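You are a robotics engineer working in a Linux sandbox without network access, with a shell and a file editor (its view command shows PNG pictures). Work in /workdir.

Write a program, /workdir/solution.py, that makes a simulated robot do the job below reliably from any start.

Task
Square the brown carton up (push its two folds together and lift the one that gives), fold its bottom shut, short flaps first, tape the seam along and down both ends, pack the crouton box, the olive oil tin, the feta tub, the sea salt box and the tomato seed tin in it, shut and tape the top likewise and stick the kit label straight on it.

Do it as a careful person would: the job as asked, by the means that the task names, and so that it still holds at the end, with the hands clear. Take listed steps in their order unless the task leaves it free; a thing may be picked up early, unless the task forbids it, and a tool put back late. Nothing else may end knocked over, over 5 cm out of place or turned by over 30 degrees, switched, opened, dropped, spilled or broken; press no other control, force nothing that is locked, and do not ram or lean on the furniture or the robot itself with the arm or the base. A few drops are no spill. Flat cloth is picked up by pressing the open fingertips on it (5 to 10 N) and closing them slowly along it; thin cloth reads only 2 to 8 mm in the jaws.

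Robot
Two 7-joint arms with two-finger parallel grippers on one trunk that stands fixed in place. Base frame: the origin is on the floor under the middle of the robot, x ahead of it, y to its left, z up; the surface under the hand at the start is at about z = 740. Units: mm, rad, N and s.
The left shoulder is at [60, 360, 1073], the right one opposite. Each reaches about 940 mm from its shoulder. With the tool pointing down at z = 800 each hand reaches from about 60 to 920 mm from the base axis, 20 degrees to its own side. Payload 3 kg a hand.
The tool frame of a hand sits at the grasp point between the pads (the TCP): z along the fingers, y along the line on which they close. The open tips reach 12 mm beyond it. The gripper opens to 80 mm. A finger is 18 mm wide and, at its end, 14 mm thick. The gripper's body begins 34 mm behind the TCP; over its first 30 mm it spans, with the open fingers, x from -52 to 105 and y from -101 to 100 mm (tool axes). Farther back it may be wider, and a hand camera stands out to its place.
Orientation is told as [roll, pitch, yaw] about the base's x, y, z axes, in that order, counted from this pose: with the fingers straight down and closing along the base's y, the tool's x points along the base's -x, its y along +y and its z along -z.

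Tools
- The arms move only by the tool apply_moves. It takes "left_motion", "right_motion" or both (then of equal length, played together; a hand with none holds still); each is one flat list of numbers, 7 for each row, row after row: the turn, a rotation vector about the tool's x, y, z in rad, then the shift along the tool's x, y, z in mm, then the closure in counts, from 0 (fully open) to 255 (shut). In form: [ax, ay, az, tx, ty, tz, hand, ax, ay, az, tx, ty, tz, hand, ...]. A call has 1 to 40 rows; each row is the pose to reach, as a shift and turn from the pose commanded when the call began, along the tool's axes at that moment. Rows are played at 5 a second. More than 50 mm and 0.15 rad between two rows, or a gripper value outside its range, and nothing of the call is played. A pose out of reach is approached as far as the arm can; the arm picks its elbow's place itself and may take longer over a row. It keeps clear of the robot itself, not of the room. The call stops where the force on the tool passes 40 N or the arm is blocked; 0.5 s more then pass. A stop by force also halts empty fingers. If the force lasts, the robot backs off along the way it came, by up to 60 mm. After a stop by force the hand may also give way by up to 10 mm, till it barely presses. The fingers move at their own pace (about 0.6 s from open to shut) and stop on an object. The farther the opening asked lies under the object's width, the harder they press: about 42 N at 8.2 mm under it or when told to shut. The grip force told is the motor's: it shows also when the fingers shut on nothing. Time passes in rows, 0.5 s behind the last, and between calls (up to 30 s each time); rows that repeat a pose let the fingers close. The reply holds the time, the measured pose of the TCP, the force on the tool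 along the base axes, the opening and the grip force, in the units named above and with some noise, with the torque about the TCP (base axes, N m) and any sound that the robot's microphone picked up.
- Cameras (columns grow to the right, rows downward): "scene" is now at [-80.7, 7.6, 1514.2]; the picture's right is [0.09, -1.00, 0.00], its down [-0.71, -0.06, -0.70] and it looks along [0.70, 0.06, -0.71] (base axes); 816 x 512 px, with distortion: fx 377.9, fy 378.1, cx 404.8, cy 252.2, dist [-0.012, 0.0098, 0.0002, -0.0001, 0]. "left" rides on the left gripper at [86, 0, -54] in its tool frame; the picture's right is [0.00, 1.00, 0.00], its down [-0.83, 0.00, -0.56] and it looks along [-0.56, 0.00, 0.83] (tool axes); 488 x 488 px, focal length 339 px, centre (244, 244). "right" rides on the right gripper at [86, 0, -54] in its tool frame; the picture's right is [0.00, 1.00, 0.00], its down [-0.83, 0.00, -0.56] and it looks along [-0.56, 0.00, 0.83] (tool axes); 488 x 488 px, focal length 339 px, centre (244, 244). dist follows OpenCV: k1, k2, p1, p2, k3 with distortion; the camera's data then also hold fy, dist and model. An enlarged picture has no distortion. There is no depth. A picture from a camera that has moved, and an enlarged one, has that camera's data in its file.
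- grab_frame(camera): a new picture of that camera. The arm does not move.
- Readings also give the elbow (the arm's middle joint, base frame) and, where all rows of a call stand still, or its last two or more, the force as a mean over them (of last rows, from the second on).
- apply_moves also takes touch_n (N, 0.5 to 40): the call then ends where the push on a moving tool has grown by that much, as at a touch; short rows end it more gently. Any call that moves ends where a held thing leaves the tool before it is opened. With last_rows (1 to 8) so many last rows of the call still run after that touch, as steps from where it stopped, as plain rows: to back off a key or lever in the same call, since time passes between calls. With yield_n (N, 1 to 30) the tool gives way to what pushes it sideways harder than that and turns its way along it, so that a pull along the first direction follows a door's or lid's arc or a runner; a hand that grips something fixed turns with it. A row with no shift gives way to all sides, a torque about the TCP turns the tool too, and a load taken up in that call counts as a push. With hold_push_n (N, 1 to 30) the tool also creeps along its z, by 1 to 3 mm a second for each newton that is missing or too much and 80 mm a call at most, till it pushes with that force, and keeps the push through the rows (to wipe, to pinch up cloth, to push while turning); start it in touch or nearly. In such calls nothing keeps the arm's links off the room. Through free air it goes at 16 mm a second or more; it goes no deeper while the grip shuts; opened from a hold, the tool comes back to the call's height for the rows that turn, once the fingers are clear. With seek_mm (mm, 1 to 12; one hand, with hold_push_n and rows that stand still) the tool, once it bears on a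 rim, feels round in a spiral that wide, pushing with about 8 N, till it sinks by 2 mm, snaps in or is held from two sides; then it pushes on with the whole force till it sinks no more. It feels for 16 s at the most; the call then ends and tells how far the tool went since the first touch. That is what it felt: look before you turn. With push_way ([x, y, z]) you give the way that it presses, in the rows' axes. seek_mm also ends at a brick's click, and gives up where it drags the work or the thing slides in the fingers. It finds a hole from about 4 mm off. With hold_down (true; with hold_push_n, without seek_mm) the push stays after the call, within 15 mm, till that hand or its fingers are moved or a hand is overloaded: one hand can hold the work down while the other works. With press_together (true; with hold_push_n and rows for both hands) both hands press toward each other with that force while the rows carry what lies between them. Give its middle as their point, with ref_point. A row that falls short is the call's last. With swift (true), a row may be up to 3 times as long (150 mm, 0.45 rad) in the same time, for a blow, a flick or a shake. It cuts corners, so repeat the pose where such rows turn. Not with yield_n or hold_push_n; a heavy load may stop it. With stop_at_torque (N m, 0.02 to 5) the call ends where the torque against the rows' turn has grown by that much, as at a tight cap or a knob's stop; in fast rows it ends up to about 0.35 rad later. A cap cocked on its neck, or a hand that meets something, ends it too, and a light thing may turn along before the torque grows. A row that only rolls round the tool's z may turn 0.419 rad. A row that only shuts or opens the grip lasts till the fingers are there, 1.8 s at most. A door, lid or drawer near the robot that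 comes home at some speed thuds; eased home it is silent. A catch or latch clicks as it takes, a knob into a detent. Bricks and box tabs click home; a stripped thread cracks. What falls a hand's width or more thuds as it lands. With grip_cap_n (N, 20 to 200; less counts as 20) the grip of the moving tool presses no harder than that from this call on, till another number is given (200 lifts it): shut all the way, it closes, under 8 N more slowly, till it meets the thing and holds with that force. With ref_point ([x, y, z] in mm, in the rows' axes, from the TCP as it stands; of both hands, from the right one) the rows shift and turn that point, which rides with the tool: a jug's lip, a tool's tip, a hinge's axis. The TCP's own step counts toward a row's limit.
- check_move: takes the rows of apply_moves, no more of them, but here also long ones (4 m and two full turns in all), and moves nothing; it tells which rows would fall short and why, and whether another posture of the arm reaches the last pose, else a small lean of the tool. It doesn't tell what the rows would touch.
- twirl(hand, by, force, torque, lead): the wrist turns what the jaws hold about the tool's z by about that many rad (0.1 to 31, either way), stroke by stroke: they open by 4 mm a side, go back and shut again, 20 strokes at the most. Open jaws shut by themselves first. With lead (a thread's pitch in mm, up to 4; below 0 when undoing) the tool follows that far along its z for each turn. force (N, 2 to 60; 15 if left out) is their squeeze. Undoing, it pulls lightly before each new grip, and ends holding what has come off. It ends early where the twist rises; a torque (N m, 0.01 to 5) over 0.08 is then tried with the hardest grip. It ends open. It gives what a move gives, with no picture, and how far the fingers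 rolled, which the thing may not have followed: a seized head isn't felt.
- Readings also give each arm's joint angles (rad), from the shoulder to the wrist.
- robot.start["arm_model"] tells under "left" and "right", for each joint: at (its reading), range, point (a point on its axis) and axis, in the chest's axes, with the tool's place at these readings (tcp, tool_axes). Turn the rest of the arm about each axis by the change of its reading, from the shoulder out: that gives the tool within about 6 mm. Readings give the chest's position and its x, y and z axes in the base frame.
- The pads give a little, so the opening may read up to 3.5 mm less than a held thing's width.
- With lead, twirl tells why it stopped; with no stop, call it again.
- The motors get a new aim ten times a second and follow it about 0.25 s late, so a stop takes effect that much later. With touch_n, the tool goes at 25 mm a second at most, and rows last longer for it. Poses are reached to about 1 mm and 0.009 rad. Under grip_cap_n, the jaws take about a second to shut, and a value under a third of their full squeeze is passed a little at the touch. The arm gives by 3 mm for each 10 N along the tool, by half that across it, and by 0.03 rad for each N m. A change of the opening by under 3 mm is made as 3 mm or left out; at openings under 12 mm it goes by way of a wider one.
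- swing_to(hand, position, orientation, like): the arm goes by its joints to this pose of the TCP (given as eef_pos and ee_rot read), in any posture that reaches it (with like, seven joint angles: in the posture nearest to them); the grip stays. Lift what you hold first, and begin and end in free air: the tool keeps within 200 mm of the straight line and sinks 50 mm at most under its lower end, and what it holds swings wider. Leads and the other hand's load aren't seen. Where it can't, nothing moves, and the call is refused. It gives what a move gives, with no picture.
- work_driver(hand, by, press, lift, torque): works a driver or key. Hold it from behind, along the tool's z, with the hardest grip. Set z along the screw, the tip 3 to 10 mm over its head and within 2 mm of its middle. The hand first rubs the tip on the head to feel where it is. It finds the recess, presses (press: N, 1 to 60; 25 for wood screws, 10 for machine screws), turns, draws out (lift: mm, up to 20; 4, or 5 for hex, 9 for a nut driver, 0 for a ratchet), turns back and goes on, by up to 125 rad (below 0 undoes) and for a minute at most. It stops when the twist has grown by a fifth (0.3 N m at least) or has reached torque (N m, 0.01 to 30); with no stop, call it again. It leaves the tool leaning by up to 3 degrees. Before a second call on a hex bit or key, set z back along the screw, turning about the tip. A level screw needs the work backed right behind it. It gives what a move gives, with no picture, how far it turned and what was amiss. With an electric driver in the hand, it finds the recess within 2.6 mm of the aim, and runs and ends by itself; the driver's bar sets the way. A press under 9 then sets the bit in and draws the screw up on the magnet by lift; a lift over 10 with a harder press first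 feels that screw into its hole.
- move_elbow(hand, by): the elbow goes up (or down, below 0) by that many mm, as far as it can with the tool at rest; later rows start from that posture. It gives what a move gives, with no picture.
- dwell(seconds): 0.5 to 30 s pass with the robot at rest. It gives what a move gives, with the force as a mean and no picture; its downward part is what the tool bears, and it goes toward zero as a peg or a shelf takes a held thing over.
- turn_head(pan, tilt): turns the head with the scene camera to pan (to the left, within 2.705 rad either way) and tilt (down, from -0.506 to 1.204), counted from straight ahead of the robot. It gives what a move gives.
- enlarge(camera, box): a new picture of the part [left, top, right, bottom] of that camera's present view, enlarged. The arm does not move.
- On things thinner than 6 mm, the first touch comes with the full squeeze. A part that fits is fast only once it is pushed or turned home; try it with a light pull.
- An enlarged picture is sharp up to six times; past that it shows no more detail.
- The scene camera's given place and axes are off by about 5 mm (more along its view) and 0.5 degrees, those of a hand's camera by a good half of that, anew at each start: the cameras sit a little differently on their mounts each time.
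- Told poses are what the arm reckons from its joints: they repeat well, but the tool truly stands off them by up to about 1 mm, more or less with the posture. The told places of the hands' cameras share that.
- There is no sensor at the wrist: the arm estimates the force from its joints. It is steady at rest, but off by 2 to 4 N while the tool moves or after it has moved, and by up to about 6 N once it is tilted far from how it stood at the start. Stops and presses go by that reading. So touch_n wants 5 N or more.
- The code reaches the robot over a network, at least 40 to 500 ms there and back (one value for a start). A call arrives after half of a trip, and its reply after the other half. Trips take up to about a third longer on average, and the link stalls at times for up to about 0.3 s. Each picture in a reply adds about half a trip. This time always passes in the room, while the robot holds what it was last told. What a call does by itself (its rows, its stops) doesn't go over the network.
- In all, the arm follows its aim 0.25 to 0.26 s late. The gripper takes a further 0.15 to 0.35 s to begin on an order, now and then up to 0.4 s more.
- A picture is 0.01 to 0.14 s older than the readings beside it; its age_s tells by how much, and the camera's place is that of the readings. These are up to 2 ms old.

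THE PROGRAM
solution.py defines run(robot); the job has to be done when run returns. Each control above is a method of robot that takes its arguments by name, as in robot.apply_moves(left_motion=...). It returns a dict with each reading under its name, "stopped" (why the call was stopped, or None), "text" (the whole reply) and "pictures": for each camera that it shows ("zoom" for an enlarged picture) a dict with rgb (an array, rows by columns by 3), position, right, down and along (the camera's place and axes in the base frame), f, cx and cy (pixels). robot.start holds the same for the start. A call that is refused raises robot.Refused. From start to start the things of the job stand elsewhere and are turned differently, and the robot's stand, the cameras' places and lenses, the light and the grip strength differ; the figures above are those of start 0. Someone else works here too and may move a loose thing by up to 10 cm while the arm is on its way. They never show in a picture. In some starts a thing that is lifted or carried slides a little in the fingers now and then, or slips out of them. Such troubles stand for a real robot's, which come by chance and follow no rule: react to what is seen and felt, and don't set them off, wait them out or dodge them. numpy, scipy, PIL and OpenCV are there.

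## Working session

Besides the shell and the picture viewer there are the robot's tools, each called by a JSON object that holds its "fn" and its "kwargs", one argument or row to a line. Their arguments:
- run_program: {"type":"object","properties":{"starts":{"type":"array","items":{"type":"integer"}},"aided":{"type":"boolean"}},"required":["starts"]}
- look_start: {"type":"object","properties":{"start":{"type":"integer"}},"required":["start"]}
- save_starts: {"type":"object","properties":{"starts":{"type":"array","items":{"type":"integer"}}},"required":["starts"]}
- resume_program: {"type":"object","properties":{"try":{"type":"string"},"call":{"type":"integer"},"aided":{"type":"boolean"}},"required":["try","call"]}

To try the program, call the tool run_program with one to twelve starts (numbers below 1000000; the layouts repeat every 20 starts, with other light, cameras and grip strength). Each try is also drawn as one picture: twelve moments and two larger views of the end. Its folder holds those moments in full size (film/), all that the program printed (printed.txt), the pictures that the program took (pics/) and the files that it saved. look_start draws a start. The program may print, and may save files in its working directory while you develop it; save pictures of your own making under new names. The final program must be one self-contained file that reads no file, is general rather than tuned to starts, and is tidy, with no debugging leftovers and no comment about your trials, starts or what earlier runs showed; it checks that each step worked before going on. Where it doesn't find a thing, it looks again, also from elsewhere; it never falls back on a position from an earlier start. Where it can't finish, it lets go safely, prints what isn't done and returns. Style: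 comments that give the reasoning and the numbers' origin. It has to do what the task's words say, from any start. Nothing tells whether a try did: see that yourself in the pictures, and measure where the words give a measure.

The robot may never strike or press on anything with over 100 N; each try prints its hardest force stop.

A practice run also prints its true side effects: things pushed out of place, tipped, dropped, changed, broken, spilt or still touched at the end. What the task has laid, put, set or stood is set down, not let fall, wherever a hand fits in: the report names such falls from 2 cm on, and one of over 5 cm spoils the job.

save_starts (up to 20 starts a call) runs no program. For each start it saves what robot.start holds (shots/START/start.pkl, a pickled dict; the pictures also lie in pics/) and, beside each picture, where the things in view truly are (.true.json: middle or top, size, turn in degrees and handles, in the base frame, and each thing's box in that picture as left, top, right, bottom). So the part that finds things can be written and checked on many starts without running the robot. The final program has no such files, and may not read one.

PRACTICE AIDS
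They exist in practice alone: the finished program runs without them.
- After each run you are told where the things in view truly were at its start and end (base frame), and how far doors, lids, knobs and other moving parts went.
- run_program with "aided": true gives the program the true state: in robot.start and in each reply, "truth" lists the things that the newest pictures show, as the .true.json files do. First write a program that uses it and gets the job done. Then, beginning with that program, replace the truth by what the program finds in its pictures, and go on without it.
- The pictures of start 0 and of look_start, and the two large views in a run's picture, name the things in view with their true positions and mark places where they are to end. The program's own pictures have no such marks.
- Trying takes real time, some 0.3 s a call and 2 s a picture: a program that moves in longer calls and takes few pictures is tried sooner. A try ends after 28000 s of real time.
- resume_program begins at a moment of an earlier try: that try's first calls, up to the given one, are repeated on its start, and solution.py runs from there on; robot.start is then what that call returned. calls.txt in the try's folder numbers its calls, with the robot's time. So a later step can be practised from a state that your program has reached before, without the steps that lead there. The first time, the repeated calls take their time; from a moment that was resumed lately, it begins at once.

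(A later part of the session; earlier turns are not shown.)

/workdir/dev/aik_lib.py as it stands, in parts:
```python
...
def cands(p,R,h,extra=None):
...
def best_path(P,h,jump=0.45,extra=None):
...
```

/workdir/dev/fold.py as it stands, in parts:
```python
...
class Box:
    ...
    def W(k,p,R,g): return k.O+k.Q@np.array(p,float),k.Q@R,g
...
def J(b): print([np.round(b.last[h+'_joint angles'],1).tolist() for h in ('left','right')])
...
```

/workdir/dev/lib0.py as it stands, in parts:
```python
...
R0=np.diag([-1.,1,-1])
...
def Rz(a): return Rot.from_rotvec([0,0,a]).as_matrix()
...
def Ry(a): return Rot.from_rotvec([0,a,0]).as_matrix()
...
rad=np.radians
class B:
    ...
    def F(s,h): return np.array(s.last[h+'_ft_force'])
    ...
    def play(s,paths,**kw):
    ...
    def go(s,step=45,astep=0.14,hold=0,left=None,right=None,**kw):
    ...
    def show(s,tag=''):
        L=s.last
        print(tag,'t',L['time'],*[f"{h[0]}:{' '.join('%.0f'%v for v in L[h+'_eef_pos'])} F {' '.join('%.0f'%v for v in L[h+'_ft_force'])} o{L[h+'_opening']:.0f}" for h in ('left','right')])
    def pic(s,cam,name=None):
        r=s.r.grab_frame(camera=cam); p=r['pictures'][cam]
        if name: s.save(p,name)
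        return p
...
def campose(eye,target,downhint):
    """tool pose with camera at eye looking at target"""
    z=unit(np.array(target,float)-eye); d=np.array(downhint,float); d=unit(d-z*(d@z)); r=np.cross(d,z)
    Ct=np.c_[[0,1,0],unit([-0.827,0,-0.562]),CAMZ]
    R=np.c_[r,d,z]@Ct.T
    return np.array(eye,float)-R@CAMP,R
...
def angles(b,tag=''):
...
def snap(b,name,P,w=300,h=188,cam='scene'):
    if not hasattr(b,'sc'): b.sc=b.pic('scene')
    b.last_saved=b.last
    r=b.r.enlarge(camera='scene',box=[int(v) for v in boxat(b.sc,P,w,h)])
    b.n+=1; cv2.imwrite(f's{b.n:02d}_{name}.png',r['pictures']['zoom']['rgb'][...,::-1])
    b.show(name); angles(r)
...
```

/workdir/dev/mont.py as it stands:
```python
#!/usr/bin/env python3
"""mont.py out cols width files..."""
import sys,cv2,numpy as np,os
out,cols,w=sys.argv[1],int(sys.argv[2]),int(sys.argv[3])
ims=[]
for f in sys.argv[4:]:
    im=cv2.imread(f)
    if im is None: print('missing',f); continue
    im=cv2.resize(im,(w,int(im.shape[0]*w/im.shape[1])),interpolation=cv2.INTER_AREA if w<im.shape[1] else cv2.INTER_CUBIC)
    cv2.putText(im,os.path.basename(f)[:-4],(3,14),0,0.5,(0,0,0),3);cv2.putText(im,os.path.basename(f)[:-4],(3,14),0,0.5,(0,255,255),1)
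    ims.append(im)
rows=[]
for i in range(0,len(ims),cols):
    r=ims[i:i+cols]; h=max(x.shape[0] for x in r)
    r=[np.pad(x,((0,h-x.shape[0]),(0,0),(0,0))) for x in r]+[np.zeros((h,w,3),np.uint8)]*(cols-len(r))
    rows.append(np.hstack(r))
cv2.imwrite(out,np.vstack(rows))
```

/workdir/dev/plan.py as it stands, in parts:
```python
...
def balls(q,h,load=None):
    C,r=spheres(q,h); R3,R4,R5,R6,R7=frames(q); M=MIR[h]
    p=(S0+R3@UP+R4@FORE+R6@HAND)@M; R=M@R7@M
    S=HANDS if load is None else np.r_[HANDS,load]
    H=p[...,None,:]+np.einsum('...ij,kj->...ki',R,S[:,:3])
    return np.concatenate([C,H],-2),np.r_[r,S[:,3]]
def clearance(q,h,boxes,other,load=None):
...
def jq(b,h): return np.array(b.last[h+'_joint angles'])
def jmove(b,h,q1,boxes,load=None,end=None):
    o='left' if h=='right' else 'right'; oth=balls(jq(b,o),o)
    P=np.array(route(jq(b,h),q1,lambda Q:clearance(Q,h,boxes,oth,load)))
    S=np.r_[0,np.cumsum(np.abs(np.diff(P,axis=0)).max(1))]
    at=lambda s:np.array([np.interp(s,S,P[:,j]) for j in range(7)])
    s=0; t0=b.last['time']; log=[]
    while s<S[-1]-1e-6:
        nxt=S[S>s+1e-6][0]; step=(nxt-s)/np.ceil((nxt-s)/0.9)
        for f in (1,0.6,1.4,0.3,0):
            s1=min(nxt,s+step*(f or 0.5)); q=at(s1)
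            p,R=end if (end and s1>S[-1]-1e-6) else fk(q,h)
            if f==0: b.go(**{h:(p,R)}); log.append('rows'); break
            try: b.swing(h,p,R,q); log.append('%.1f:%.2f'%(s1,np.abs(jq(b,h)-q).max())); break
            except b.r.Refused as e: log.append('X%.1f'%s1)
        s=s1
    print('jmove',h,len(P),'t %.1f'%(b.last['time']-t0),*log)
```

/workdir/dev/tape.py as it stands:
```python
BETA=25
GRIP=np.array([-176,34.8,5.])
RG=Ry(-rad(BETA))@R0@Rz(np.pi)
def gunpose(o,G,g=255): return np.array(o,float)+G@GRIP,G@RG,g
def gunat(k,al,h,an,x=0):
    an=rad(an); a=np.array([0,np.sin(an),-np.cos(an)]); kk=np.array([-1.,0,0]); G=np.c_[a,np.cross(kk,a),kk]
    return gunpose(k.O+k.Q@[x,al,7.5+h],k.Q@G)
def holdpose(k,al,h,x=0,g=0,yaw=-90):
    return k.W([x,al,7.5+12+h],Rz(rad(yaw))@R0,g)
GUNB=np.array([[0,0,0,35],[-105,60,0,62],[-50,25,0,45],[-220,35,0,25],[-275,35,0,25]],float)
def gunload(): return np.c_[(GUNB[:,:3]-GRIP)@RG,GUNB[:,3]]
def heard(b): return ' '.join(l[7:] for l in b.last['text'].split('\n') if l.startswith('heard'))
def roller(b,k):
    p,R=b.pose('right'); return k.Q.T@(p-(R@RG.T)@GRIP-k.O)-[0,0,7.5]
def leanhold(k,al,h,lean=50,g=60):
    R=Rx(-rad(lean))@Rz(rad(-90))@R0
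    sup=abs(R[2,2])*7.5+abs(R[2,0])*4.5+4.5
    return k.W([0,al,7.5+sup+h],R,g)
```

View /tmp/m.png

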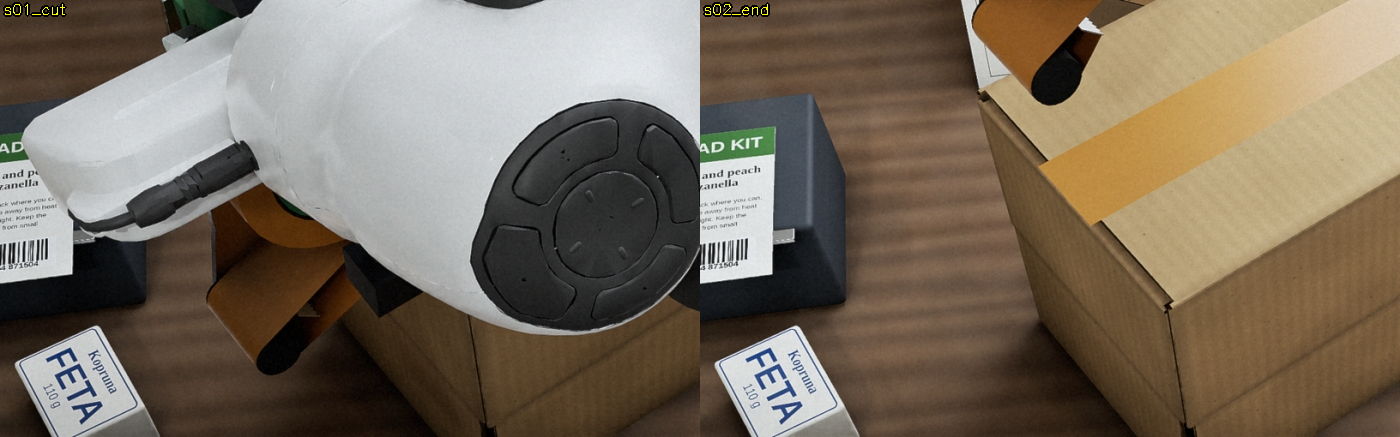

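```bash
cd /workdir; sed -n '115,126p' runs/044_start4/calls.txt| tr '\n' ';'
cat > /tmp/g5.py <<'E'
for f in ('lib0','aik_lib','plan','fold','tape'): exec(open(f'dev/{f}.py').read())
def path(k):
    return [gunat(k,-160,-45,5),gunat(k,-127,-45,5),gunat(k,-127,-20,5),gunat(k,-127,9,5)]+[gunat(k,al,9,an) for al,an in ((-100,5),(-60,5),(-20,0),(20,-12),(50,-24),(80,-36),(105,-48),(120,-58))]+[gunat(k,130,h,-58) for h in (0,-30,-60)]+[gunat(k,130,-60,-40)]
for c,psi in (((469,-52),28),((480,0),15),((480,0),30),((560,0),15),((560,0),30),((560,0),40)):
  for z in (922.5,835.5):
    k=Box(c,psi,z); m,Q=best_path([x[:2] for x in path(k)],'right',jump=0.6)
    if m<0: print(c,psi,z,m); continue
    out=[]
    for x,al,lean,yaw in ((50,-20,0,0),(50,-20,0,-90),(55,30,15,180),(55,30,15,0),(60,60,20,0)):
        R=Ry(rad(lean))@Rz(rad(yaw))@R0; p,R,_=k.W([x,al,19.5],R,0)
        q,mm=cands(p,R,'left')
        cl=np.min([clearance(q,'left',[],balls(qq,'right',gunload())) for qq in Q[-5:]],0)
        s=np.minimum(cl/100,mm); i=s.argmax(); out.append('%.2f/%.0f'%(mm[i],cl[i]))
    print(c,psi,z,'%.2f'%m,*out)
E
python /tmp/g5.py
```

```text
115 187.3 s apply_moves;116 189.5 s apply_moves;117 191.5 s apply_moves;118 193.3 s apply_moves;119 194.9 s apply_moves;120 198.3 s apply_moves;121 198.3 s grab_frame;122 198.5 s enlarge;123 199.9 s apply_moves;124 201.5 s apply_moves;125 201.6 s enlarge;126 202.6 s apply_moves;(469, -52) 28 922.5 0.43 0.32/7 0.51/8 0.79/-16 0.63/-16 0.47/-19
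(469, -52) 28 835.5 0.23 0.52/7 0.86/8 0.39/-16 0.06/-16 0.93/-19
(480, 0) 15 922.5 0.35 0.84/7 1.04/8 0.40/-16 0.79/-16 0.27/-19
(480, 0) 15 835.5 0.13 0.56/7 0.91/8 0.16/-16 1.02/-16 1.03/-19
(480, 0) 30 922.5 0.47 0.36/7 1.02/8 0.83/-16 0.79/-16 0.88/-19
(480, 0) 30 835.5 0.22 0.97/7 0.97/8 0.09/-16 0.90/-16 0.87/-19
(560, 0) 15 922.5 0.44 1.12/7 1.24/8 1.22/-16 0.37/-16 0.06/-19
(560, 0) 15 835.5 0.17 1.11/7 1.10/8 0.85/-16 0.25/-16 0.43/-19
(560, 0) 30 922.5 0.52 0.92/7 1.14/8 0.25/-16 0.04/-16 0.05/-19
(560, 0) 30 835.5 0.28 0.48/7 1.13/8 0.18/-16 0.03/-16 1.15/-19
(560, 0) 40 922.5 0.62 0.60/7 0.55/8 0.05/-16 0.51/-16 0.78/-19
(560, 0) 40 835.5 0.35 0.35/7 0.11/8 0.36/-16 0.68/-16 0.41/-19
```

```bash
cd /workdir; cat >> /tmp/g5.py <<'E'
R=Rz(rad(-90))@R0; p,R,_=k.W([50,-20,19.5],R,0); q,mm=cands(p,R,'left'); i=mm.argmax()
C,r=balls(q[i],'left')
for qq in Q[-5:]:
    Co,ro=balls(qq,'right',gunload()); D=np.linalg.norm(C[:,None]-Co,axis=-1)-r[:,None]-ro; a=np.unravel_index(D.argmin(),D.shape); print(a,D.min(),k.Q.T@(C[a[0]]-k.O),k.Q.T@(Co[a[1]]-k.O))
print(len(r),clearance(q[i][None],'left',[],(Co+1e4,ro)))
E
python /tmp/g5.py | tail -6
```

```text
(np.int64(23), np.int64(26)) 23.227466480977995 [50.  69.  82.5] [-4.26257540e-14  1.49154423e+02  6.41971656e+01]
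(np.int64(23), np.int64(26)) 33.6455099303639 [50.  69.  82.5] [-1.03711582e-13  1.59154423e+02  5.51971656e+01]
(np.int64(23), np.int64(25)) 38.39533211789151 [50.  69.  82.5] [-2.23957003e-13  1.87249894e+02  8.40244085e+01]
(np.int64(23), np.int64(25)) 41.50626144344366 [50.  69.  82.5] [-2.48320444e-13  1.87249894e+02  5.40244085e+01]
(np.int64(23), np.int64(25)) 7.811782097601522 [50.  69.  82.5] [-3.54924964e-13  1.51530032e+02  6.65019231e+01]
24 [83.]
```

```bash
cd /workdir; sed -i "s/def jmove(b,h,q1,boxes,load=None,end=None):/def jmove(b,h,q1,boxes,load=None,end=None,oload=None):/; s/oth=balls(jq(b,o),o)/oth=balls(jq(b,o),o,oload)/" dev/plan.py; cat > dev/e27.py <<'E'
def run(robot):
    b=B(robot); b.g={'left':60,'right':255}
    k=Box((469,-52),28,922.5); C=[420,50,920]
    boxes=[(np.array([469,-52,835.]),k.Q,np.array([90,125,95])),(np.array([790,-110,870.]),np.eye(3),np.array([100,215,140]))]
    def st(tag,P,**kw):
        b.play({'right':P+P[-1:]},**kw); print(tag,*np.round(roller(b,k)[1:]),'F',*np.round(k.Q.T@b.F('right')-F0,1)[1:],'o',b.last['right_opening'],heard(b))
    F0=np.array([1,-2.3,-4]); X=8
    g=lambda al,h,an:gunat(k,al,h-3,an,X)
    b.go(left=([400,480,1200],None))
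    st('lean',[g(112,13,an) for an in range(0,-59,-6)]); F0=k.Q.T@b.F('right'); J(b)
    P=[holdpose(k,-50,h,45,200) for h in (120,80,40,0)]
    oth=balls(jq(b,'right'),'right',gunload())
    q,m=cands(*P[0][:2],'left'); s=np.minimum(m,clearance(q,'left',[],oth)/100)-0.05*np.abs(q-jq(b,'left')).max(1); q=q[s.argmax()]
    jmove(b,'left',q,boxes,end=P[0][:2],oload=gunload())
    b.go(left=holdpose(k,-50,12,45,200)); b.play({'left':[holdpose(k,-50,h,45,200) for h in (6,2,0,-2,-4,-4,-4)]}); b.show('held')
    an=-58
    st('top',[g(112,8,an),g(118,8,an)])
    st('cor',[g(123.5+8*np.sin(t),8*np.cos(t),an) for t in rad([0,30,60,90])])
    for h in (-10,-25,-40,-50): st('h%d'%h,[g(129.5,h+5,an),g(129.5,h,an)])
    snap(b,'down',C,160,100)
    for an in (-52,-47,-43,-39,-35):
        st('an%d'%an,[g(129.5,-50,an)])
        if 'snap' in heard(b): break
    st('off',[g(150,-50,an),g(175,-30,an),g(175,40,an)]); snap(b,'end',C,160,100); J(b)
E
cat dev/lib0.py dev/aik_lib.py dev/plan.py dev/fold.py dev/tape.py dev/e27.py > solution.py
```

```text
(no output)
```

{"fn": "resume_program", "kwargs": {
  "try": "runs/044_start4",
  "call": 122,
  "aided": true
}}

```text
start 4: the program ran to its end; ended at 224 s after 20 calls; force stops 0; side effects: kit carton back bottom is still touched; kit gun is still touched; picture: runs/046_start4/film.png
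truly, at the start (base frame, mm): crouton box middle [308.0, 208.0, 760.0], turned 171.0 degrees; brown carton inside top [374.0, 5.0, 828.0], turned -90.0 degrees; olive oil tin middle [323.0, 390.0, 756.0], turned 52.0 degrees; feta tub middle [449.0, 220.0, 758.0], turned -157.0 degrees; sea salt box middle [461.0, 337.0, 756.0], turned -136.0 degrees; tomato seed tin middle [303.0, -574.0, 751.0], turned -4.0 degrees; kit label middle [554.0, 250.0, 815.0], turned -90.0 degrees; leaflet middle [793.0, -110.0, 873.0], turned -90.0 degrees; brown carton back top flap middle [513.0, -165.0, 752.0], turned to 0.0 degrees (shut 90.0, open 0.0); label feeder middle [580.0, 250.0, 777.0], turned -90.0 degrees; brown carton back wall middle [419.0, -165.0, 752.0], turned to 178.0 degrees (shut 90.0, open 0.0); brown carton front top flap middle [513.0, 5.0, 742.0], turned to 0.0 degrees (shut 90.0, open 0.0); brown carton left top flap middle [509.0, 40.0, 749.0], turned to 0.0 degrees (shut 90.0, open 0.0); brown carton left wall middle [419.0, 40.0, 749.0], turned to 2.0 degrees (shut 90.0, open 0.0); green tape gun middle [448.0, -406.0, 769.0], turned 2.0 degrees; brown carton back bottom flap middle [325.0, -165.0, 752.0], turned to 0.0 degrees (shut 90.0, open 0.0)
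truly, at the end (base frame, mm): brown carton middle [399.0, -104.0, 876.0], turned -59.0 degrees; crouton box middle [307.0, 209.0, 760.0], turned 171.0 degrees; brown carton inside top [473.0, -60.0, 921.0], turned -59.0 degrees; olive oil tin middle [323.0, 390.0, 756.0], turned 52.0 degrees; feta tub middle [449.0, 220.0, 758.0], turned -157.0 degrees; brown carton back bottom flap middle [511.0, -38.0, 927.0], turned to 90.2 degrees (shut 90.0, open 0.0); green tape gun middle [370.0, 150.0, 1106.0], turned -61.0 degrees; brown carton front bottom flap middle [436.0, -82.0, 927.0], turned to 90.2 degrees (shut 90.0, open 0.0); brown carton left bottom flap middle [433.0, 8.0, 923.0], turned to 90.0 degrees (shut 90.0, open 0.0); brown carton left wall middle [411.0, 45.0, 876.0], turned to 89.9 degrees (shut 90.0, open 0.0); brown carton front top flap middle [399.0, -104.0, 783.0], turned to 0.7 degrees (shut 90.0, open 0.0); brown carton left top flap middle [411.0, 45.0, 787.0], turned to 0.0 degrees (shut 90.0, open 0.0); leaflet middle [793.0, -110.0, 873.0], turned -90.0 degrees; label feeder middle [580.0, 250.0, 777.0], turned -90.0 degrees
truly, parts that move: brown carton back top flap turns from 90 (shut) to 0 (open) degrees: 0 at the start, 0 to 0 on the way, 0 at the end; brown carton back wall turns from 90 (shut) to 0 (open) degrees: 178 at the start, 90.1 to 178 on the way, 90.1 at the end; brown carton front top flap turns from 90 (shut) to 0 (open) degrees: 0 at the start, 0 to 0.8 on the way, 0.7 at the end; brown carton left top flap turns from 90 (shut) to 0 (open) degrees: 0 at the start, 0 to 0 on the way, 0 at the end; brown carton left wall turns from 90 (shut) to 0 (open) degrees: 2 at the start, 2 to 89.9 on the way, 89.9 at the end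; brown carton back bottom flap turns from 90 (shut) to 0 (open) degrees: 0 at the start, 0 to 90.3 on the way, 90.2 at the end; brown carton left bottom flap turns from 90 (shut) to 0 (open) degrees: 90 at the start, 90 to 90 on the way, 90 at the end; brown carton front bottom flap turns from 90 (shut) to 0 (open) degrees: 90.3 at the start, 90.2 to 90.3 on the way, 90.2 at the end
lean 109.0 8.0 F 0.8 5.7 o 21.8 
[[-0.9, -0.6, 0.1, 2.4, 0.8, 1.6, -2.0], [-0.6, -0.3, 1.8, 2.2, -1.5, 0.9, 1.3]]
jmove left 2 t 4.1 0.8:0.01 1.7:0.00
held t 210.8 l:533 -75 941 F 0 0 4 o17 r:362 156 1067 F 6 1 -1 o22
top 112.0 8.0 F 1.0 5.6 o 21.8 
cor 129.0 1.0 F 5.4 11.1 o 21.8 
h-10 128.0 -13.0 F 5.5 3.3 o 22.0 
h-25 129.0 -34.0 F 1.2 -5.6 o 22.0 
h-40 129.0 -49.0 F 3.7 -3.6 o 22.0 
h-50 129.0 -58.0 F 2.1 -4.1 o 22.0 
down t 218.3 l:533 -75 941 F 2 -1 4 o17 r:350 179 995 F 4 3 -2 o22
     bbf=90; bw=90; fbf=90; lbf=90; lw=90
an-52 129.0 -58.0 F 4.0 -4.2 o 22.0 
an-47 129.0 -58.0 F 0.6 -3.5 o 22.0 
an-43 129.0 -58.0 F 2.5 -4.9 o 22.0 
an-39 130.0 -58.0 F 3.8 -4.4 o 22.0 snap
off 174.0 32.0 F -0.3 -5.8 o 22.0 
end t 224.2 l:533 -75 941 F 0 -1 5 o17 r:350 178 1120 F 3 -0 -4 o22
     C 399 -104 876 y-59 t90; bbf=90; fbf=90; ftf=1; lbf=90; lw=90
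[[0.7, 0.4, 0.1, 1.8, -0.1, 0.9, -0.3], [-0.5, -0.1, 1.7, 2.2, -1.5, 0.9, 1.4]]
```

```bash
cd /workdir; python dev/mont.py /tmp/m.png 2 600 runs/046_start4/s0*.png
tail -1 runs/046_start4/calls.txt
```

```text
142 224.3 s enlarge
```

View /tmp/m.png

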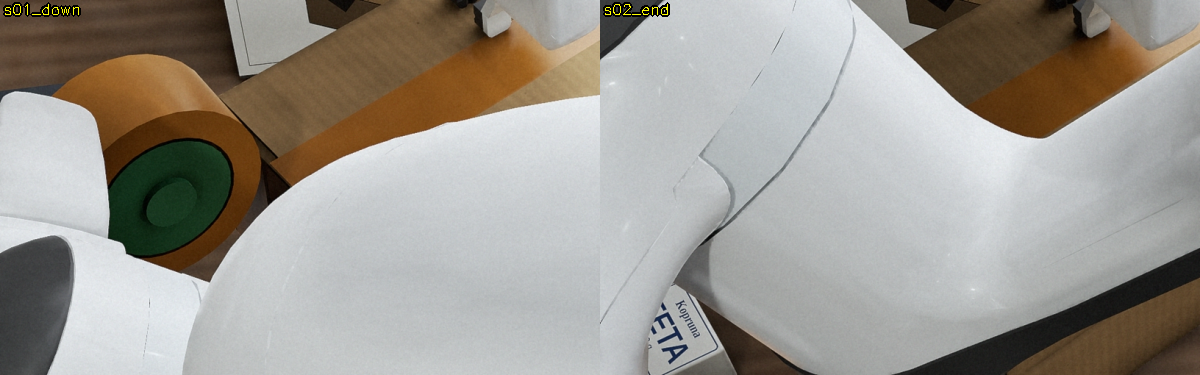

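```bash
cd /workdir; cat > dev/e28.py <<'E'
def run(robot):
    b=B(robot); b.g={'left':200,'right':255}
    k=Box((473,-60),31,922.5); C=[420,50,880]
    boxes=[(np.array([469,-52,835.]),k.Q,np.array([90,125,95])),(np.array([790,-110,870.]),np.eye(3),np.array([100,215,140]))]
    b.go(left=(b.cmd['left'][0]+[0,0,120],))
    jmove(b,'left',np.array([-0.218,-0.354,0.016,2.436,0.009,1.061,-0.204]),boxes,oload=gunload())
    b.go(right=gunat(k,150,60,-10)); b.go(right=gunat(k,-200,60,5))
    snap(b,'end',C,130,82)
    p,R=campose(k.O+k.Q@[0,330,120],k.O+k.Q@[0,120,-40],[0,0,-1]); 
    q,m=cands(p,R,'left'); q=q[(m-0.1*np.abs(q-jq(b,'left')).max(1)).argmax()]; jmove(b,'left',q,boxes,end=(p,R),oload=gunload()); b.pic('left','s02_left')
E
cat dev/lib0.py dev/aik_lib.py dev/plan.py dev/fold.py dev/tape.py dev/e28.py > solution.py
```

```text
(no output)
```

{"fn": "resume_program", "kwargs": {
  "try": "runs/046_start4",
  "call": 142,
  "aided": true
}}

```text
start 4: the program ran to its end; ended at 242 s after 11 calls; force stops 0; side effects: kit gun is still touched; picture: runs/047_start4/film.png
truly, at the start (base frame, mm): crouton box middle [308.0, 208.0, 760.0], turned 171.0 degrees; brown carton inside top [374.0, 5.0, 828.0], turned -90.0 degrees; olive oil tin middle [323.0, 390.0, 756.0], turned 52.0 degrees; feta tub middle [449.0, 220.0, 758.0], turned -157.0 degrees; sea salt box middle [461.0, 337.0, 756.0], turned -136.0 degrees; tomato seed tin middle [303.0, -574.0, 751.0], turned -4.0 degrees; kit label middle [554.0, 250.0, 815.0], turned -90.0 degrees; leaflet middle [793.0, -110.0, 873.0], turned -90.0 degrees; brown carton back top flap middle [513.0, -165.0, 752.0], turned to 0.0 degrees (shut 90.0, open 0.0); label feeder middle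 [580.0, 250.0, 777.0], turned -90.0 degrees; brown carton back wall middle [419.0, -165.0, 752.0], turned to 178.0 degrees (shut 90.0, open 0.0); brown carton front top flap middle [513.0, 5.0, 742.0], turned to 0.0 degrees (shut 90.0, open 0.0); brown carton left top flap middle [509.0, 40.0, 749.0], turned to 0.0 degrees (shut 90.0, open 0.0); brown carton left wall middle [419.0, 40.0, 749.0], turned to 2.0 degrees (shut 90.0, open 0.0); green tape gun middle [448.0, -406.0, 769.0], turned 2.0 degrees; brown carton back bottom flap middle [325.0, -165.0, 752.0], turned to 0.0 degrees (shut 90.0, open 0.0)
truly, at the end (base frame, mm): brown carton middle [399.0, -104.0, 876.0], turned -59.0 degrees; crouton box middle [307.0, 209.0, 760.0], turned 171.0 degrees; brown carton inside top [473.0, -60.0, 921.0], turned -59.0 degrees; olive oil tin middle [323.0, 390.0, 756.0], turned 52.0 degrees; feta tub middle [449.0, 220.0, 758.0], turned -157.0 degrees; tomato seed tin middle [303.0, -574.0, 751.0], turned -4.0 degrees; kit label middle [554.0, 250.0, 815.0], turned -90.0 degrees; green tape gun middle [609.0, -285.0, 1131.0], turned 116.0 degrees; brown carton left wall middle [411.0, 45.0, 876.0], turned to 89.9 degrees (shut 90.0, open 0.0); brown carton left bottom flap middle [433.0, 8.0, 923.0], turned to 90.0 degrees (shut 90.0, open 0.0); brown carton left top flap middle [411.0, 45.0, 787.0], turned to 0.0 degrees (shut 90.0, open 0.0); brown carton front bottom flap middle [436.0, -82.0, 927.0], turned to 90.2 degrees (shut 90.0, open 0.0); brown carton back bottom flap middle [511.0, -37.0, 927.0], turned to 90.2 degrees (shut 90.0, open 0.0); brown carton right bottom flap middle [514.0, -127.0, 923.0], turned to 90.0 degrees (shut 90.0, open 0.0);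 brown carton back wall middle [548.0, -15.0, 876.0], turned to 90.1 degrees (shut 90.0, open 0.0); label feeder middle [580.0, 250.0, 777.0], turned -90.0 degrees
truly, parts that move: brown carton back top flap turns from 90 (shut) to 0 (open) degrees: 0 at the start, 0 to 1.1 on the way, 0.9 at the end; brown carton back wall turns from 90 (shut) to 0 (open) degrees: 178 at the start, 90.1 to 178 on the way, 90.1 at the end; brown carton front top flap turns from 90 (shut) to 0 (open) degrees: 0 at the start, 0 to 0.9 on the way, 0.7 at the end; brown carton left top flap turns from 90 (shut) to 0 (open) degrees: 0 at the start, 0 to 0 on the way, 0 at the end; brown carton left wall turns from 90 (shut) to 0 (open) degrees: 2 at the start, 2 to 89.9 on the way, 89.9 at the end; brown carton back bottom flap turns from 90 (shut) to 0 (open) degrees: 0 at the start, 0 to 90.3 on the way, 90.2 at the end; brown carton left bottom flap turns from 90 (shut) to 0 (open) degrees: 90 at the start, 90 to 90 on the way, 90 at the end; brown carton front bottom flap turns from 90 (shut) to 0 (open) degrees: 90.3 at the start, 90.2 to 90.3 on the way, 90.2 at the end
jmove left 2 t 3.0 0.9:0.02
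end t 233.2 l:483 445 1075 F -0 -1 1 o17 r:598 -275 1165 F 3 0 -4 o22
     C 399 -104 876 y-59 t90; bbf=90; bw=90; fbf=90; rbf=90
jmove left 3 t 9.0 0.6:0.04 1.2:0.02 1.9:0.05 2.6:0.09
```

```bash
cd /workdir; python dev/mont.py /tmp/m.png 2 600 runs/047_start4/s0*.png
```

```text
(no output)
```

View /tmp/m.png

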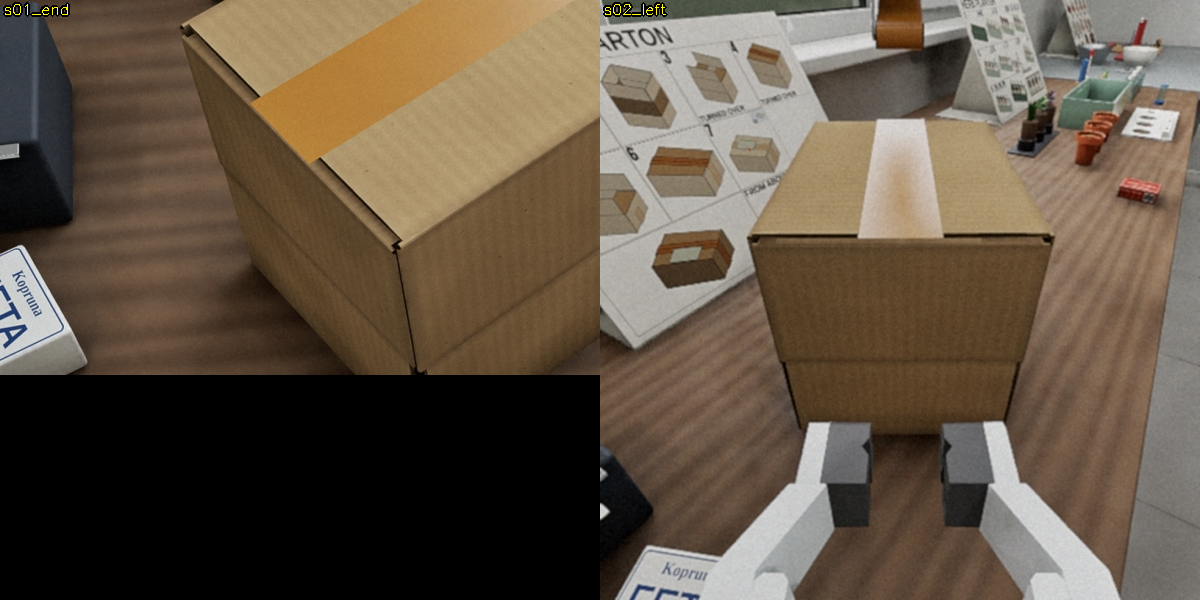

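```bash
cd /workdir; sed -n '123,131p' runs/046_start4/calls.txt| tr '\n' ';'; cat > dev/e27.py <<'E'
def run(robot):
    b=B(robot); b.g={'left':200,'right':255}
    k=Box((469,-52),28,922.5); C=[420,50,920]
    def st(tag,P,**kw):
        b.play({'right':P+P[-1:]},**kw); print(tag,*np.round(roller(b,k)[1:]),'F',*np.round(k.Q.T@b.F('right')-F0,1)[1:],'o',b.last['right_opening'],heard(b))
    X=4; an=-58; F0=0; sag=np.zeros(3)
    g=lambda al,h,an:gunat(k,al-0.8-sag[1],h-3.5-sag[2],an,X)
    angles(b.last); b.show('start')
    st('up',[g(112,30,an)]); F0=k.Q.T@b.F('right'); sag=roller(b,k)-[X,111.2,26.5]; print(sag)
    b.go(left=holdpose(k,-50,12,45,200),hold=2); b.show('pre'); b.play({'left':[holdpose(k,-50,h,45,200) for h in (6,2,0,-2,-4,-6,-8,-9,-9,-9)]}); b.show('held')
    st('top',[g(112,15,an),g(112,8,an),g(112,5,an),g(118,5,an)])
    for t in (0,30,60,90): st('c%d'%t,[g(123.5+4*np.sin(rad(t)),-2+6*np.cos(rad(t)),an)])
    for h in (-12,-25,-40,-50): st('h%d'%h,[g(126.5,h+5,an),g(126.5,h,an)])
    angles(b.last)
    for an in (-52,-47,-43,-39,-35):
        st('an%d'%an,[g(128,-50,an)])
        if 'snap' in heard(b): break
    st('off',[g(150,-50,an),g(175,-30,an),g(175,40,an)])
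    boxes=[(np.array([469,-52,835.]),k.Q,np.array([90,125,95])),(np.array([790,-110,870.]),np.eye(3),np.array([100,215,140]))]
    b.go(left=(b.cmd['left'][0]+[0,0,120],))
    jmove(b,'left',np.array([-0.218,-0.354,0.016,2.436,0.009,1.061,-0.204]),boxes,oload=gunload())
    b.go(right=gunat(k,150,60,-10)); b.go(right=gunat(k,-200,60,5))
    snap(b,'end',[420,50,880],130,82)
E
cat dev/lib0.py dev/aik_lib.py dev/plan.py dev/fold.py dev/tape.py dev/e27.py > solution.py
```

```text
123 200.1 s apply_moves;124 203.0 s apply_moves;125 205.0 s swing_to;126 207.1 s swing_to;127 208.8 s apply_moves;128 210.8 s apply_moves;129 212.0 s apply_moves;130 213.6 s apply_moves;131 214.8 s apply_moves;
```

{"fn": "resume_program", "kwargs": {
  "try": "runs/046_start4",
  "call": 126,
  "aided": true
}}

```text
start 4: the program ran to its end; ended at 223 s after 13 calls; force stops 0; side effects: kit carton back bottom is still touched; kit gun is still touched; picture: runs/048_start4/film.png
truly, at the start (base frame, mm): crouton box middle [308.0, 208.0, 760.0], turned 171.0 degrees; brown carton inside top [374.0, 5.0, 828.0], turned -90.0 degrees; olive oil tin middle [323.0, 390.0, 756.0], turned 52.0 degrees; feta tub middle [449.0, 220.0, 758.0], turned -157.0 degrees; sea salt box middle [461.0, 337.0, 756.0], turned -136.0 degrees; tomato seed tin middle [303.0, -574.0, 751.0], turned -4.0 degrees; kit label middle [554.0, 250.0, 815.0], turned -90.0 degrees; leaflet middle [793.0, -110.0, 873.0], turned -90.0 degrees; brown carton back top flap middle [513.0, -165.0, 752.0], turned to 0.0 degrees (shut 90.0, open 0.0); label feeder middle [580.0, 250.0, 777.0], turned -90.0 degrees; brown carton back wall middle [419.0, -165.0, 752.0], turned to 178.0 degrees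 (shut 90.0, open 0.0); brown carton front top flap middle [513.0, 5.0, 742.0], turned to 0.0 degrees (shut 90.0, open 0.0); brown carton left top flap middle [509.0, 40.0, 749.0], turned to 0.0 degrees (shut 90.0, open 0.0); brown carton left wall middle [419.0, 40.0, 749.0], turned to 2.0 degrees (shut 90.0, open 0.0); green tape gun middle [448.0, -406.0, 769.0], turned 2.0 degrees; brown carton back bottom flap middle [325.0, -165.0, 752.0], turned to 0.0 degrees (shut 90.0, open 0.0)
truly, at the end (base frame, mm): brown carton middle [406.0, -114.0, 876.0], turned -60.0 degrees; olive oil tin middle [323.0, 390.0, 756.0], turned 52.0 degrees; sea salt box middle [461.0, 337.0, 756.0], turned -136.0 degrees; tomato seed tin middle [303.0, -574.0, 751.0], turned -4.0 degrees; kit label middle [554.0, 250.0, 815.0], turned -90.0 degrees; brown carton back bottom flap middle [519.0, -48.0, 927.0], turned to 90.3 degrees (shut 90.0, open 0.0); green tape gun middle [365.0, 144.0, 1030.0], turned -61.0 degrees; brown carton back wall middle [556.0, -26.0, 876.0], turned to 90.1 degrees (shut 90.0, open 0.0); brown carton front bottom flap middle [443.0, -92.0, 927.0], turned to 90.2 degrees (shut 90.0, open 0.0); brown carton left bottom flap middle [441.0, -3.0, 923.0], turned to 90.0 degrees (shut 90.0, open 0.0); brown carton back top flap middle [556.0, -27.0, 783.0], turned to 0.2 degrees (shut 90.0, open 0.0); brown carton left wall middle [419.0, 35.0, 876.0], turned to 89.9 degrees (shut 90.0, open 0.0); brown carton front top flap middle [406.0, -114.0, 783.0], turned to 0.4 degrees (shut 90.0, open 0.0); brown carton left top flap middle [419.0, 35.0, 787.0], turned to 0.0 degrees (shut 90.0, open 0.0); leaflet middle [793.0, -110.0, 873.0], turned -90.0 degrees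; label feeder middle [580.0, 250.0, 777.0], turned -90.0 degrees
truly, parts that move: brown carton back top flap turns from 90 (shut) to 0 (open) degrees: 0 at the start, 0 to 1.3 on the way, 0.2 at the end; brown carton back wall turns from 90 (shut) to 0 (open) degrees: 178 at the start, 90.1 to 178 on the way, 90.1 at the end; brown carton front top flap turns from 90 (shut) to 0 (open) degrees: 0 at the start, 0 to 0.9 on the way, 0.4 at the end; brown carton left top flap turns from 90 (shut) to 0 (open) degrees: 0 at the start, 0 to 0 on the way, 0 at the end; brown carton left wall turns from 90 (shut) to 0 (open) degrees: 2 at the start, 2 to 89.9 on the way, 89.9 at the end; brown carton back bottom flap turns from 90 (shut) to 0 (open) degrees: 0 at the start, 0 to 90.3 on the way, 90.3 at the end; brown carton left bottom flap turns from 90 (shut) to 0 (open) degrees: 90 at the start, 90 to 90 on the way, 90 at the end; brown carton front bottom flap turns from 90 (shut) to 0 (open) degrees: 90.3 at the start, 90.2 to 90.3 on the way, 90.2 at the end
     C 393 -93 876 y-62 t90; bbf=90; btf=1; bw=90; fbf=90; ftf=1; lbf=90; lw=90
start t 207.1 l:532 -76 1061 F 1 -0 1 o61 r:362 155 1067 F 4 0 -0 o22
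up 114.0 23.0 F -2.3 -3.1 o 22.0 
[-0.15162455  2.39048869 -3.23507461]
pre t 209.6 l:532 -75 955 F 0 -1 -0 o17 r:355 162 1079 F 3 1 -4 o22
held t 212.2 l:533 -74 941 F -3 3 14 o17 r:354 162 1079 F 3 1 -3 o22
top 112.0 8.0 F 0.3 7.6 o 21.8 
c0 117.0 8.0 F 0.8 8.5 o 21.8 
c30 121.0 7.0 F 0.1 8.8 o 21.8 
c60 127.0 2.0 F 5.9 8.4 o 21.8 
c90 127.0 2.0 F 8.0 13.2 o 21.8 
h-12 129.0 -3.0 F 15.3 23.6 o 22.4 
h-25 130.0 -15.0 F 18.4 24.1 o 23.9 
h-40 128.0 -27.0 F 21.7 25.4 o 25.3 
h-50 126.0 -35.0 F 19.9 27.6 o 26.2 
     C 405 -114 876 y-60 t90; bbf=90; bw=90; fbf=90; lbf=90; lw=90
SHORT ['right'] [[-0.71, -0.47, 1.94, 2.22, -1.46, 0.78, 1.39]] []
```

```bash
cd /workdir; python - <<'E'
s=open('dev/e27.py').read()
i=s.index("    st('top'"); j=s.index("    angles(b.last)\n    for an")
s=s[:i]+'''    st('top',[g(112,15,an),g(112,10,an),g(112,7,an),g(118,7,an)])
    st('cor',[g(123.5+15*np.sin(rad(t)),15*np.cos(rad(t)),an) for t in (0,30,60,90)]+[g(138.5,-12,an)])
    for al in (135,133,131.5): st('in',[g(al,-12,an)])
    for h in (-25,-40,-52): st('h%d'%h,[g(131.5,h+8,an),g(131.5,h+4,an),g(131.5,h,an)])
'''+s[j:].replace("g(128,-50,an)","g(131.5,-52,an)")
open('dev/e27.py','w').write(s)
E
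cat dev/lib0.py dev/aik_lib.py dev/plan.py dev/fold.py dev/tape.py dev/e27.py > solution.py
```

```text
(no output)
```

{"fn": "resume_program", "kwargs": {
  "try": "runs/046_start4",
  "call": 126,
  "aided": true
}}

```text
start 4: the program ran to its end; ended at 236 s after 22 calls; force stops 0; side effects: kit gun is still touched; picture: runs/049_start4/film.png
truly, at the start (base frame, mm): crouton box middle [308.0, 208.0, 760.0], turned 171.0 degrees; brown carton inside top [374.0, 5.0, 828.0], turned -90.0 degrees; olive oil tin middle [323.0, 390.0, 756.0], turned 52.0 degrees; feta tub middle [449.0, 220.0, 758.0], turned -157.0 degrees; sea salt box middle [461.0, 337.0, 756.0], turned -136.0 degrees; tomato seed tin middle [303.0, -574.0, 751.0], turned -4.0 degrees; kit label middle [554.0, 250.0, 815.0], turned -90.0 degrees; leaflet middle [793.0, -110.0, 873.0], turned -90.0 degrees; brown carton back top flap middle [513.0, -165.0, 752.0], turned to 0.0 degrees (shut 90.0, open 0.0); label feeder middle [580.0, 250.0, 777.0], turned -90.0 degrees; brown carton back wall middle [419.0, -165.0, 752.0], turned to 178.0 degrees (shut 90.0, open 0.0); brown carton front top flap middle [513.0, 5.0, 742.0], turned to 0.0 degrees (shut 90.0, open 0.0); brown carton left top flap middle [509.0, 40.0, 749.0], turned to 0.0 degrees (shut 90.0, open 0.0); brown carton left wall middle [419.0, 40.0, 749.0], turned to 2.0 degrees (shut 90.0, open 0.0); green tape gun middle [448.0, -406.0, 769.0], turned 2.0 degrees; brown carton back bottom flap middle [325.0, -165.0, 752.0], turned to 0.0 degrees (shut 90.0, open 0.0)
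truly, at the end (base frame, mm): brown carton middle [394.0, -94.0, 876.0], turned -61.0 degrees; crouton box middle [307.0, 209.0, 760.0], turned 171.0 degrees; brown carton inside top [470.0, -53.0, 921.0], turned -61.0 degrees; olive oil tin middle [323.0, 390.0, 756.0], turned 52.0 degrees; feta tub middle [449.0, 220.0, 758.0], turned -157.0 degrees; sea salt box middle [461.0, 337.0, 756.0], turned -136.0 degrees; tomato seed tin middle [303.0, -574.0, 751.0], turned -4.0 degrees; kit label middle [554.0, 250.0, 815.0], turned -90.0 degrees; green tape gun middle [594.0, -286.0, 1121.0], turned 115.0 degrees; brown carton right bottom flap middle [508.0, -122.0, 923.0], turned to 90.0 degrees (shut 90.0, open 0.0); brown carton front bottom flap middle [432.0, -74.0, 927.0], turned to 90.2 degrees (shut 90.0, open 0.0); folded green t-shirt middle [416.0, 585.0, 771.0], turned -89.0 degrees; brown carton back bottom flap middle [509.0, -32.0, 927.0], turned to 90.3 degrees (shut 90.0, open 0.0); folded green t-shirt middle [419.0, 589.0, 750.0], turned -91.0 degrees; label feeder middle [580.0, 250.0, 777.0], turned -90.0 degrees; brown carton back wall middle [547.0, -11.0, 876.0], turned to 90.1 degrees (shut 90.0, open 0.0)
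truly, parts that move: brown carton back top flap turns from 90 (shut) to 0 (open) degrees: 0 at the start, 0 to 1.4 on the way, 1.2 at the end; brown carton back wall turns from 90 (shut) to 0 (open) degrees: 178 at the start, 90.1 to 178 on the way, 90.1 at the end; brown carton front top flap turns from 90 (shut) to 0 (open) degrees: 0 at the start, 0 to 0.9 on the way, 0.3 at the end; brown carton left top flap turns from 90 (shut) to 0 (open) degrees: 0 at the start, 0 to 0 on the way, 0 at the end; brown carton left wall turns from 90 (shut) to 0 (open) degrees: 2 at the start, 2 to 89.9 on the way, 89.9 at the end; brown carton back bottom flap turns from 90 (shut) to 0 (open) degrees: 0 at the start, 0 to 90.3 on the way, 90.3 at the end; brown carton left bottom flap turns from 90 (shut) to 0 (open) degrees: 90 at the start, 90 to 90 on the way, 90 at the end; brown carton front bottom flap turns from 90 (shut) to 0 (open) degrees: 90.3 at the start, 90.2 to 90.3 on the way, 90.2 at the end
     C 393 -93 876 y-62 t90; bbf=90; btf=1; bw=90; fbf=90; ftf=1; lbf=90; lw=90
start t 207.1 l:532 -76 1061 F 1 -0 1 o61 r:362 155 1067 F 4 0 -0 o22
up 114.0 23.0 F -2.3 -3.1 o 22.0 
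[-0.15162455  2.39048869 -3.23507461]
pre t 209.6 l:532 -75 955 F 0 -1 -0 o17 r:355 162 1079 F 3 1 -4 o22
held t 212.2 l:533 -74 941 F -3 3 14 o17 r:354 162 1079 F 3 1 -3 o22
top 114.0 8.0 F 0.7 6.7 o 21.8 
cor 138.0 -14.0 F -0.4 -0.3 o 22.0 
in 136.0 -15.0 F 2.8 1.8 o 22.0 
in 135.0 -16.0 F 5.7 2.0 o 22.0 rip
in 135.0 -16.0 F 8.4 3.5 o 22.0 
h-25 135.0 -28.0 F 7.8 1.8 o 22.0 rip
h-40 135.0 -43.0 F 4.4 1.3 o 22.0 rip
h-52 135.0 -56.0 F 5.6 1.5 o 22.0 
     C 394 -94 876 y-61 t90; bbf=90; btf=1; bw=90; fbf=90; lbf=90; lw=90
an-52 135.0 -56.0 F 3.3 -1.0 o 22.0 
an-47 135.0 -56.0 F 5.9 0.4 o 22.0 
an-43 135.0 -55.0 F 4.0 -1.3 o 22.0 
an-39 136.0 -55.0 F 5.6 3.0 o 22.0 snap
off 173.0 38.0 F 0.5 -1.5 o 22.0 
jmove left 2 t 2.3 0.9:0.01
end t 235.5 l:482 445 1075 F 0 0 -0 o17 r:583 -276 1155 F 2 1 -3 o22
     C 394 -94 876 y-61 t90; bbf=90; bw=90; fbf=90; rbf=90
```

View /workdir/runs/049_start4/film.png

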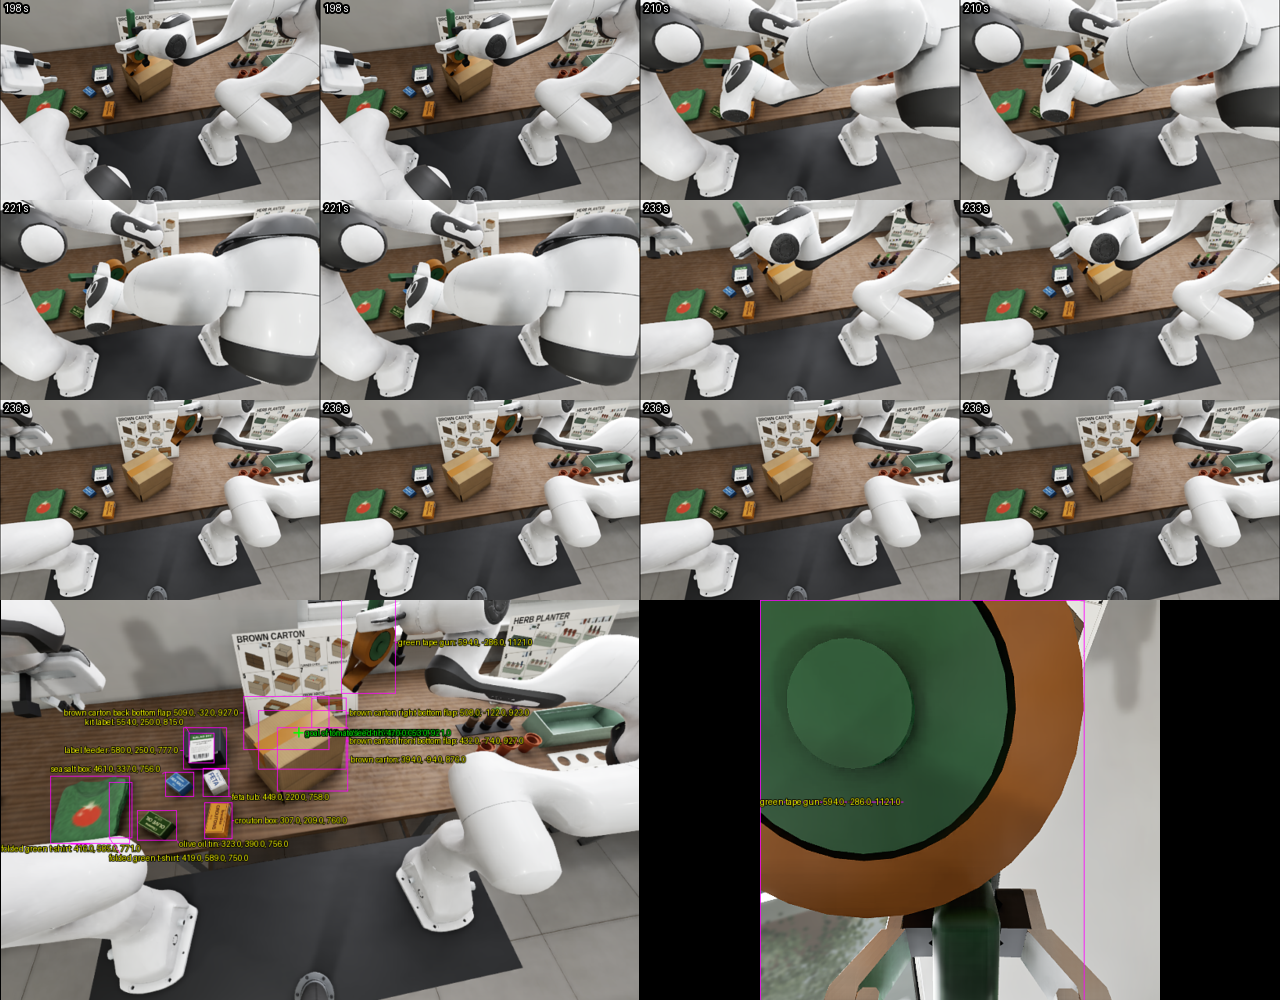

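```bash
cd /workdir
tail -1 runs/049_start4/calls.txt
```

```text
148 235.7 s enlarge
```

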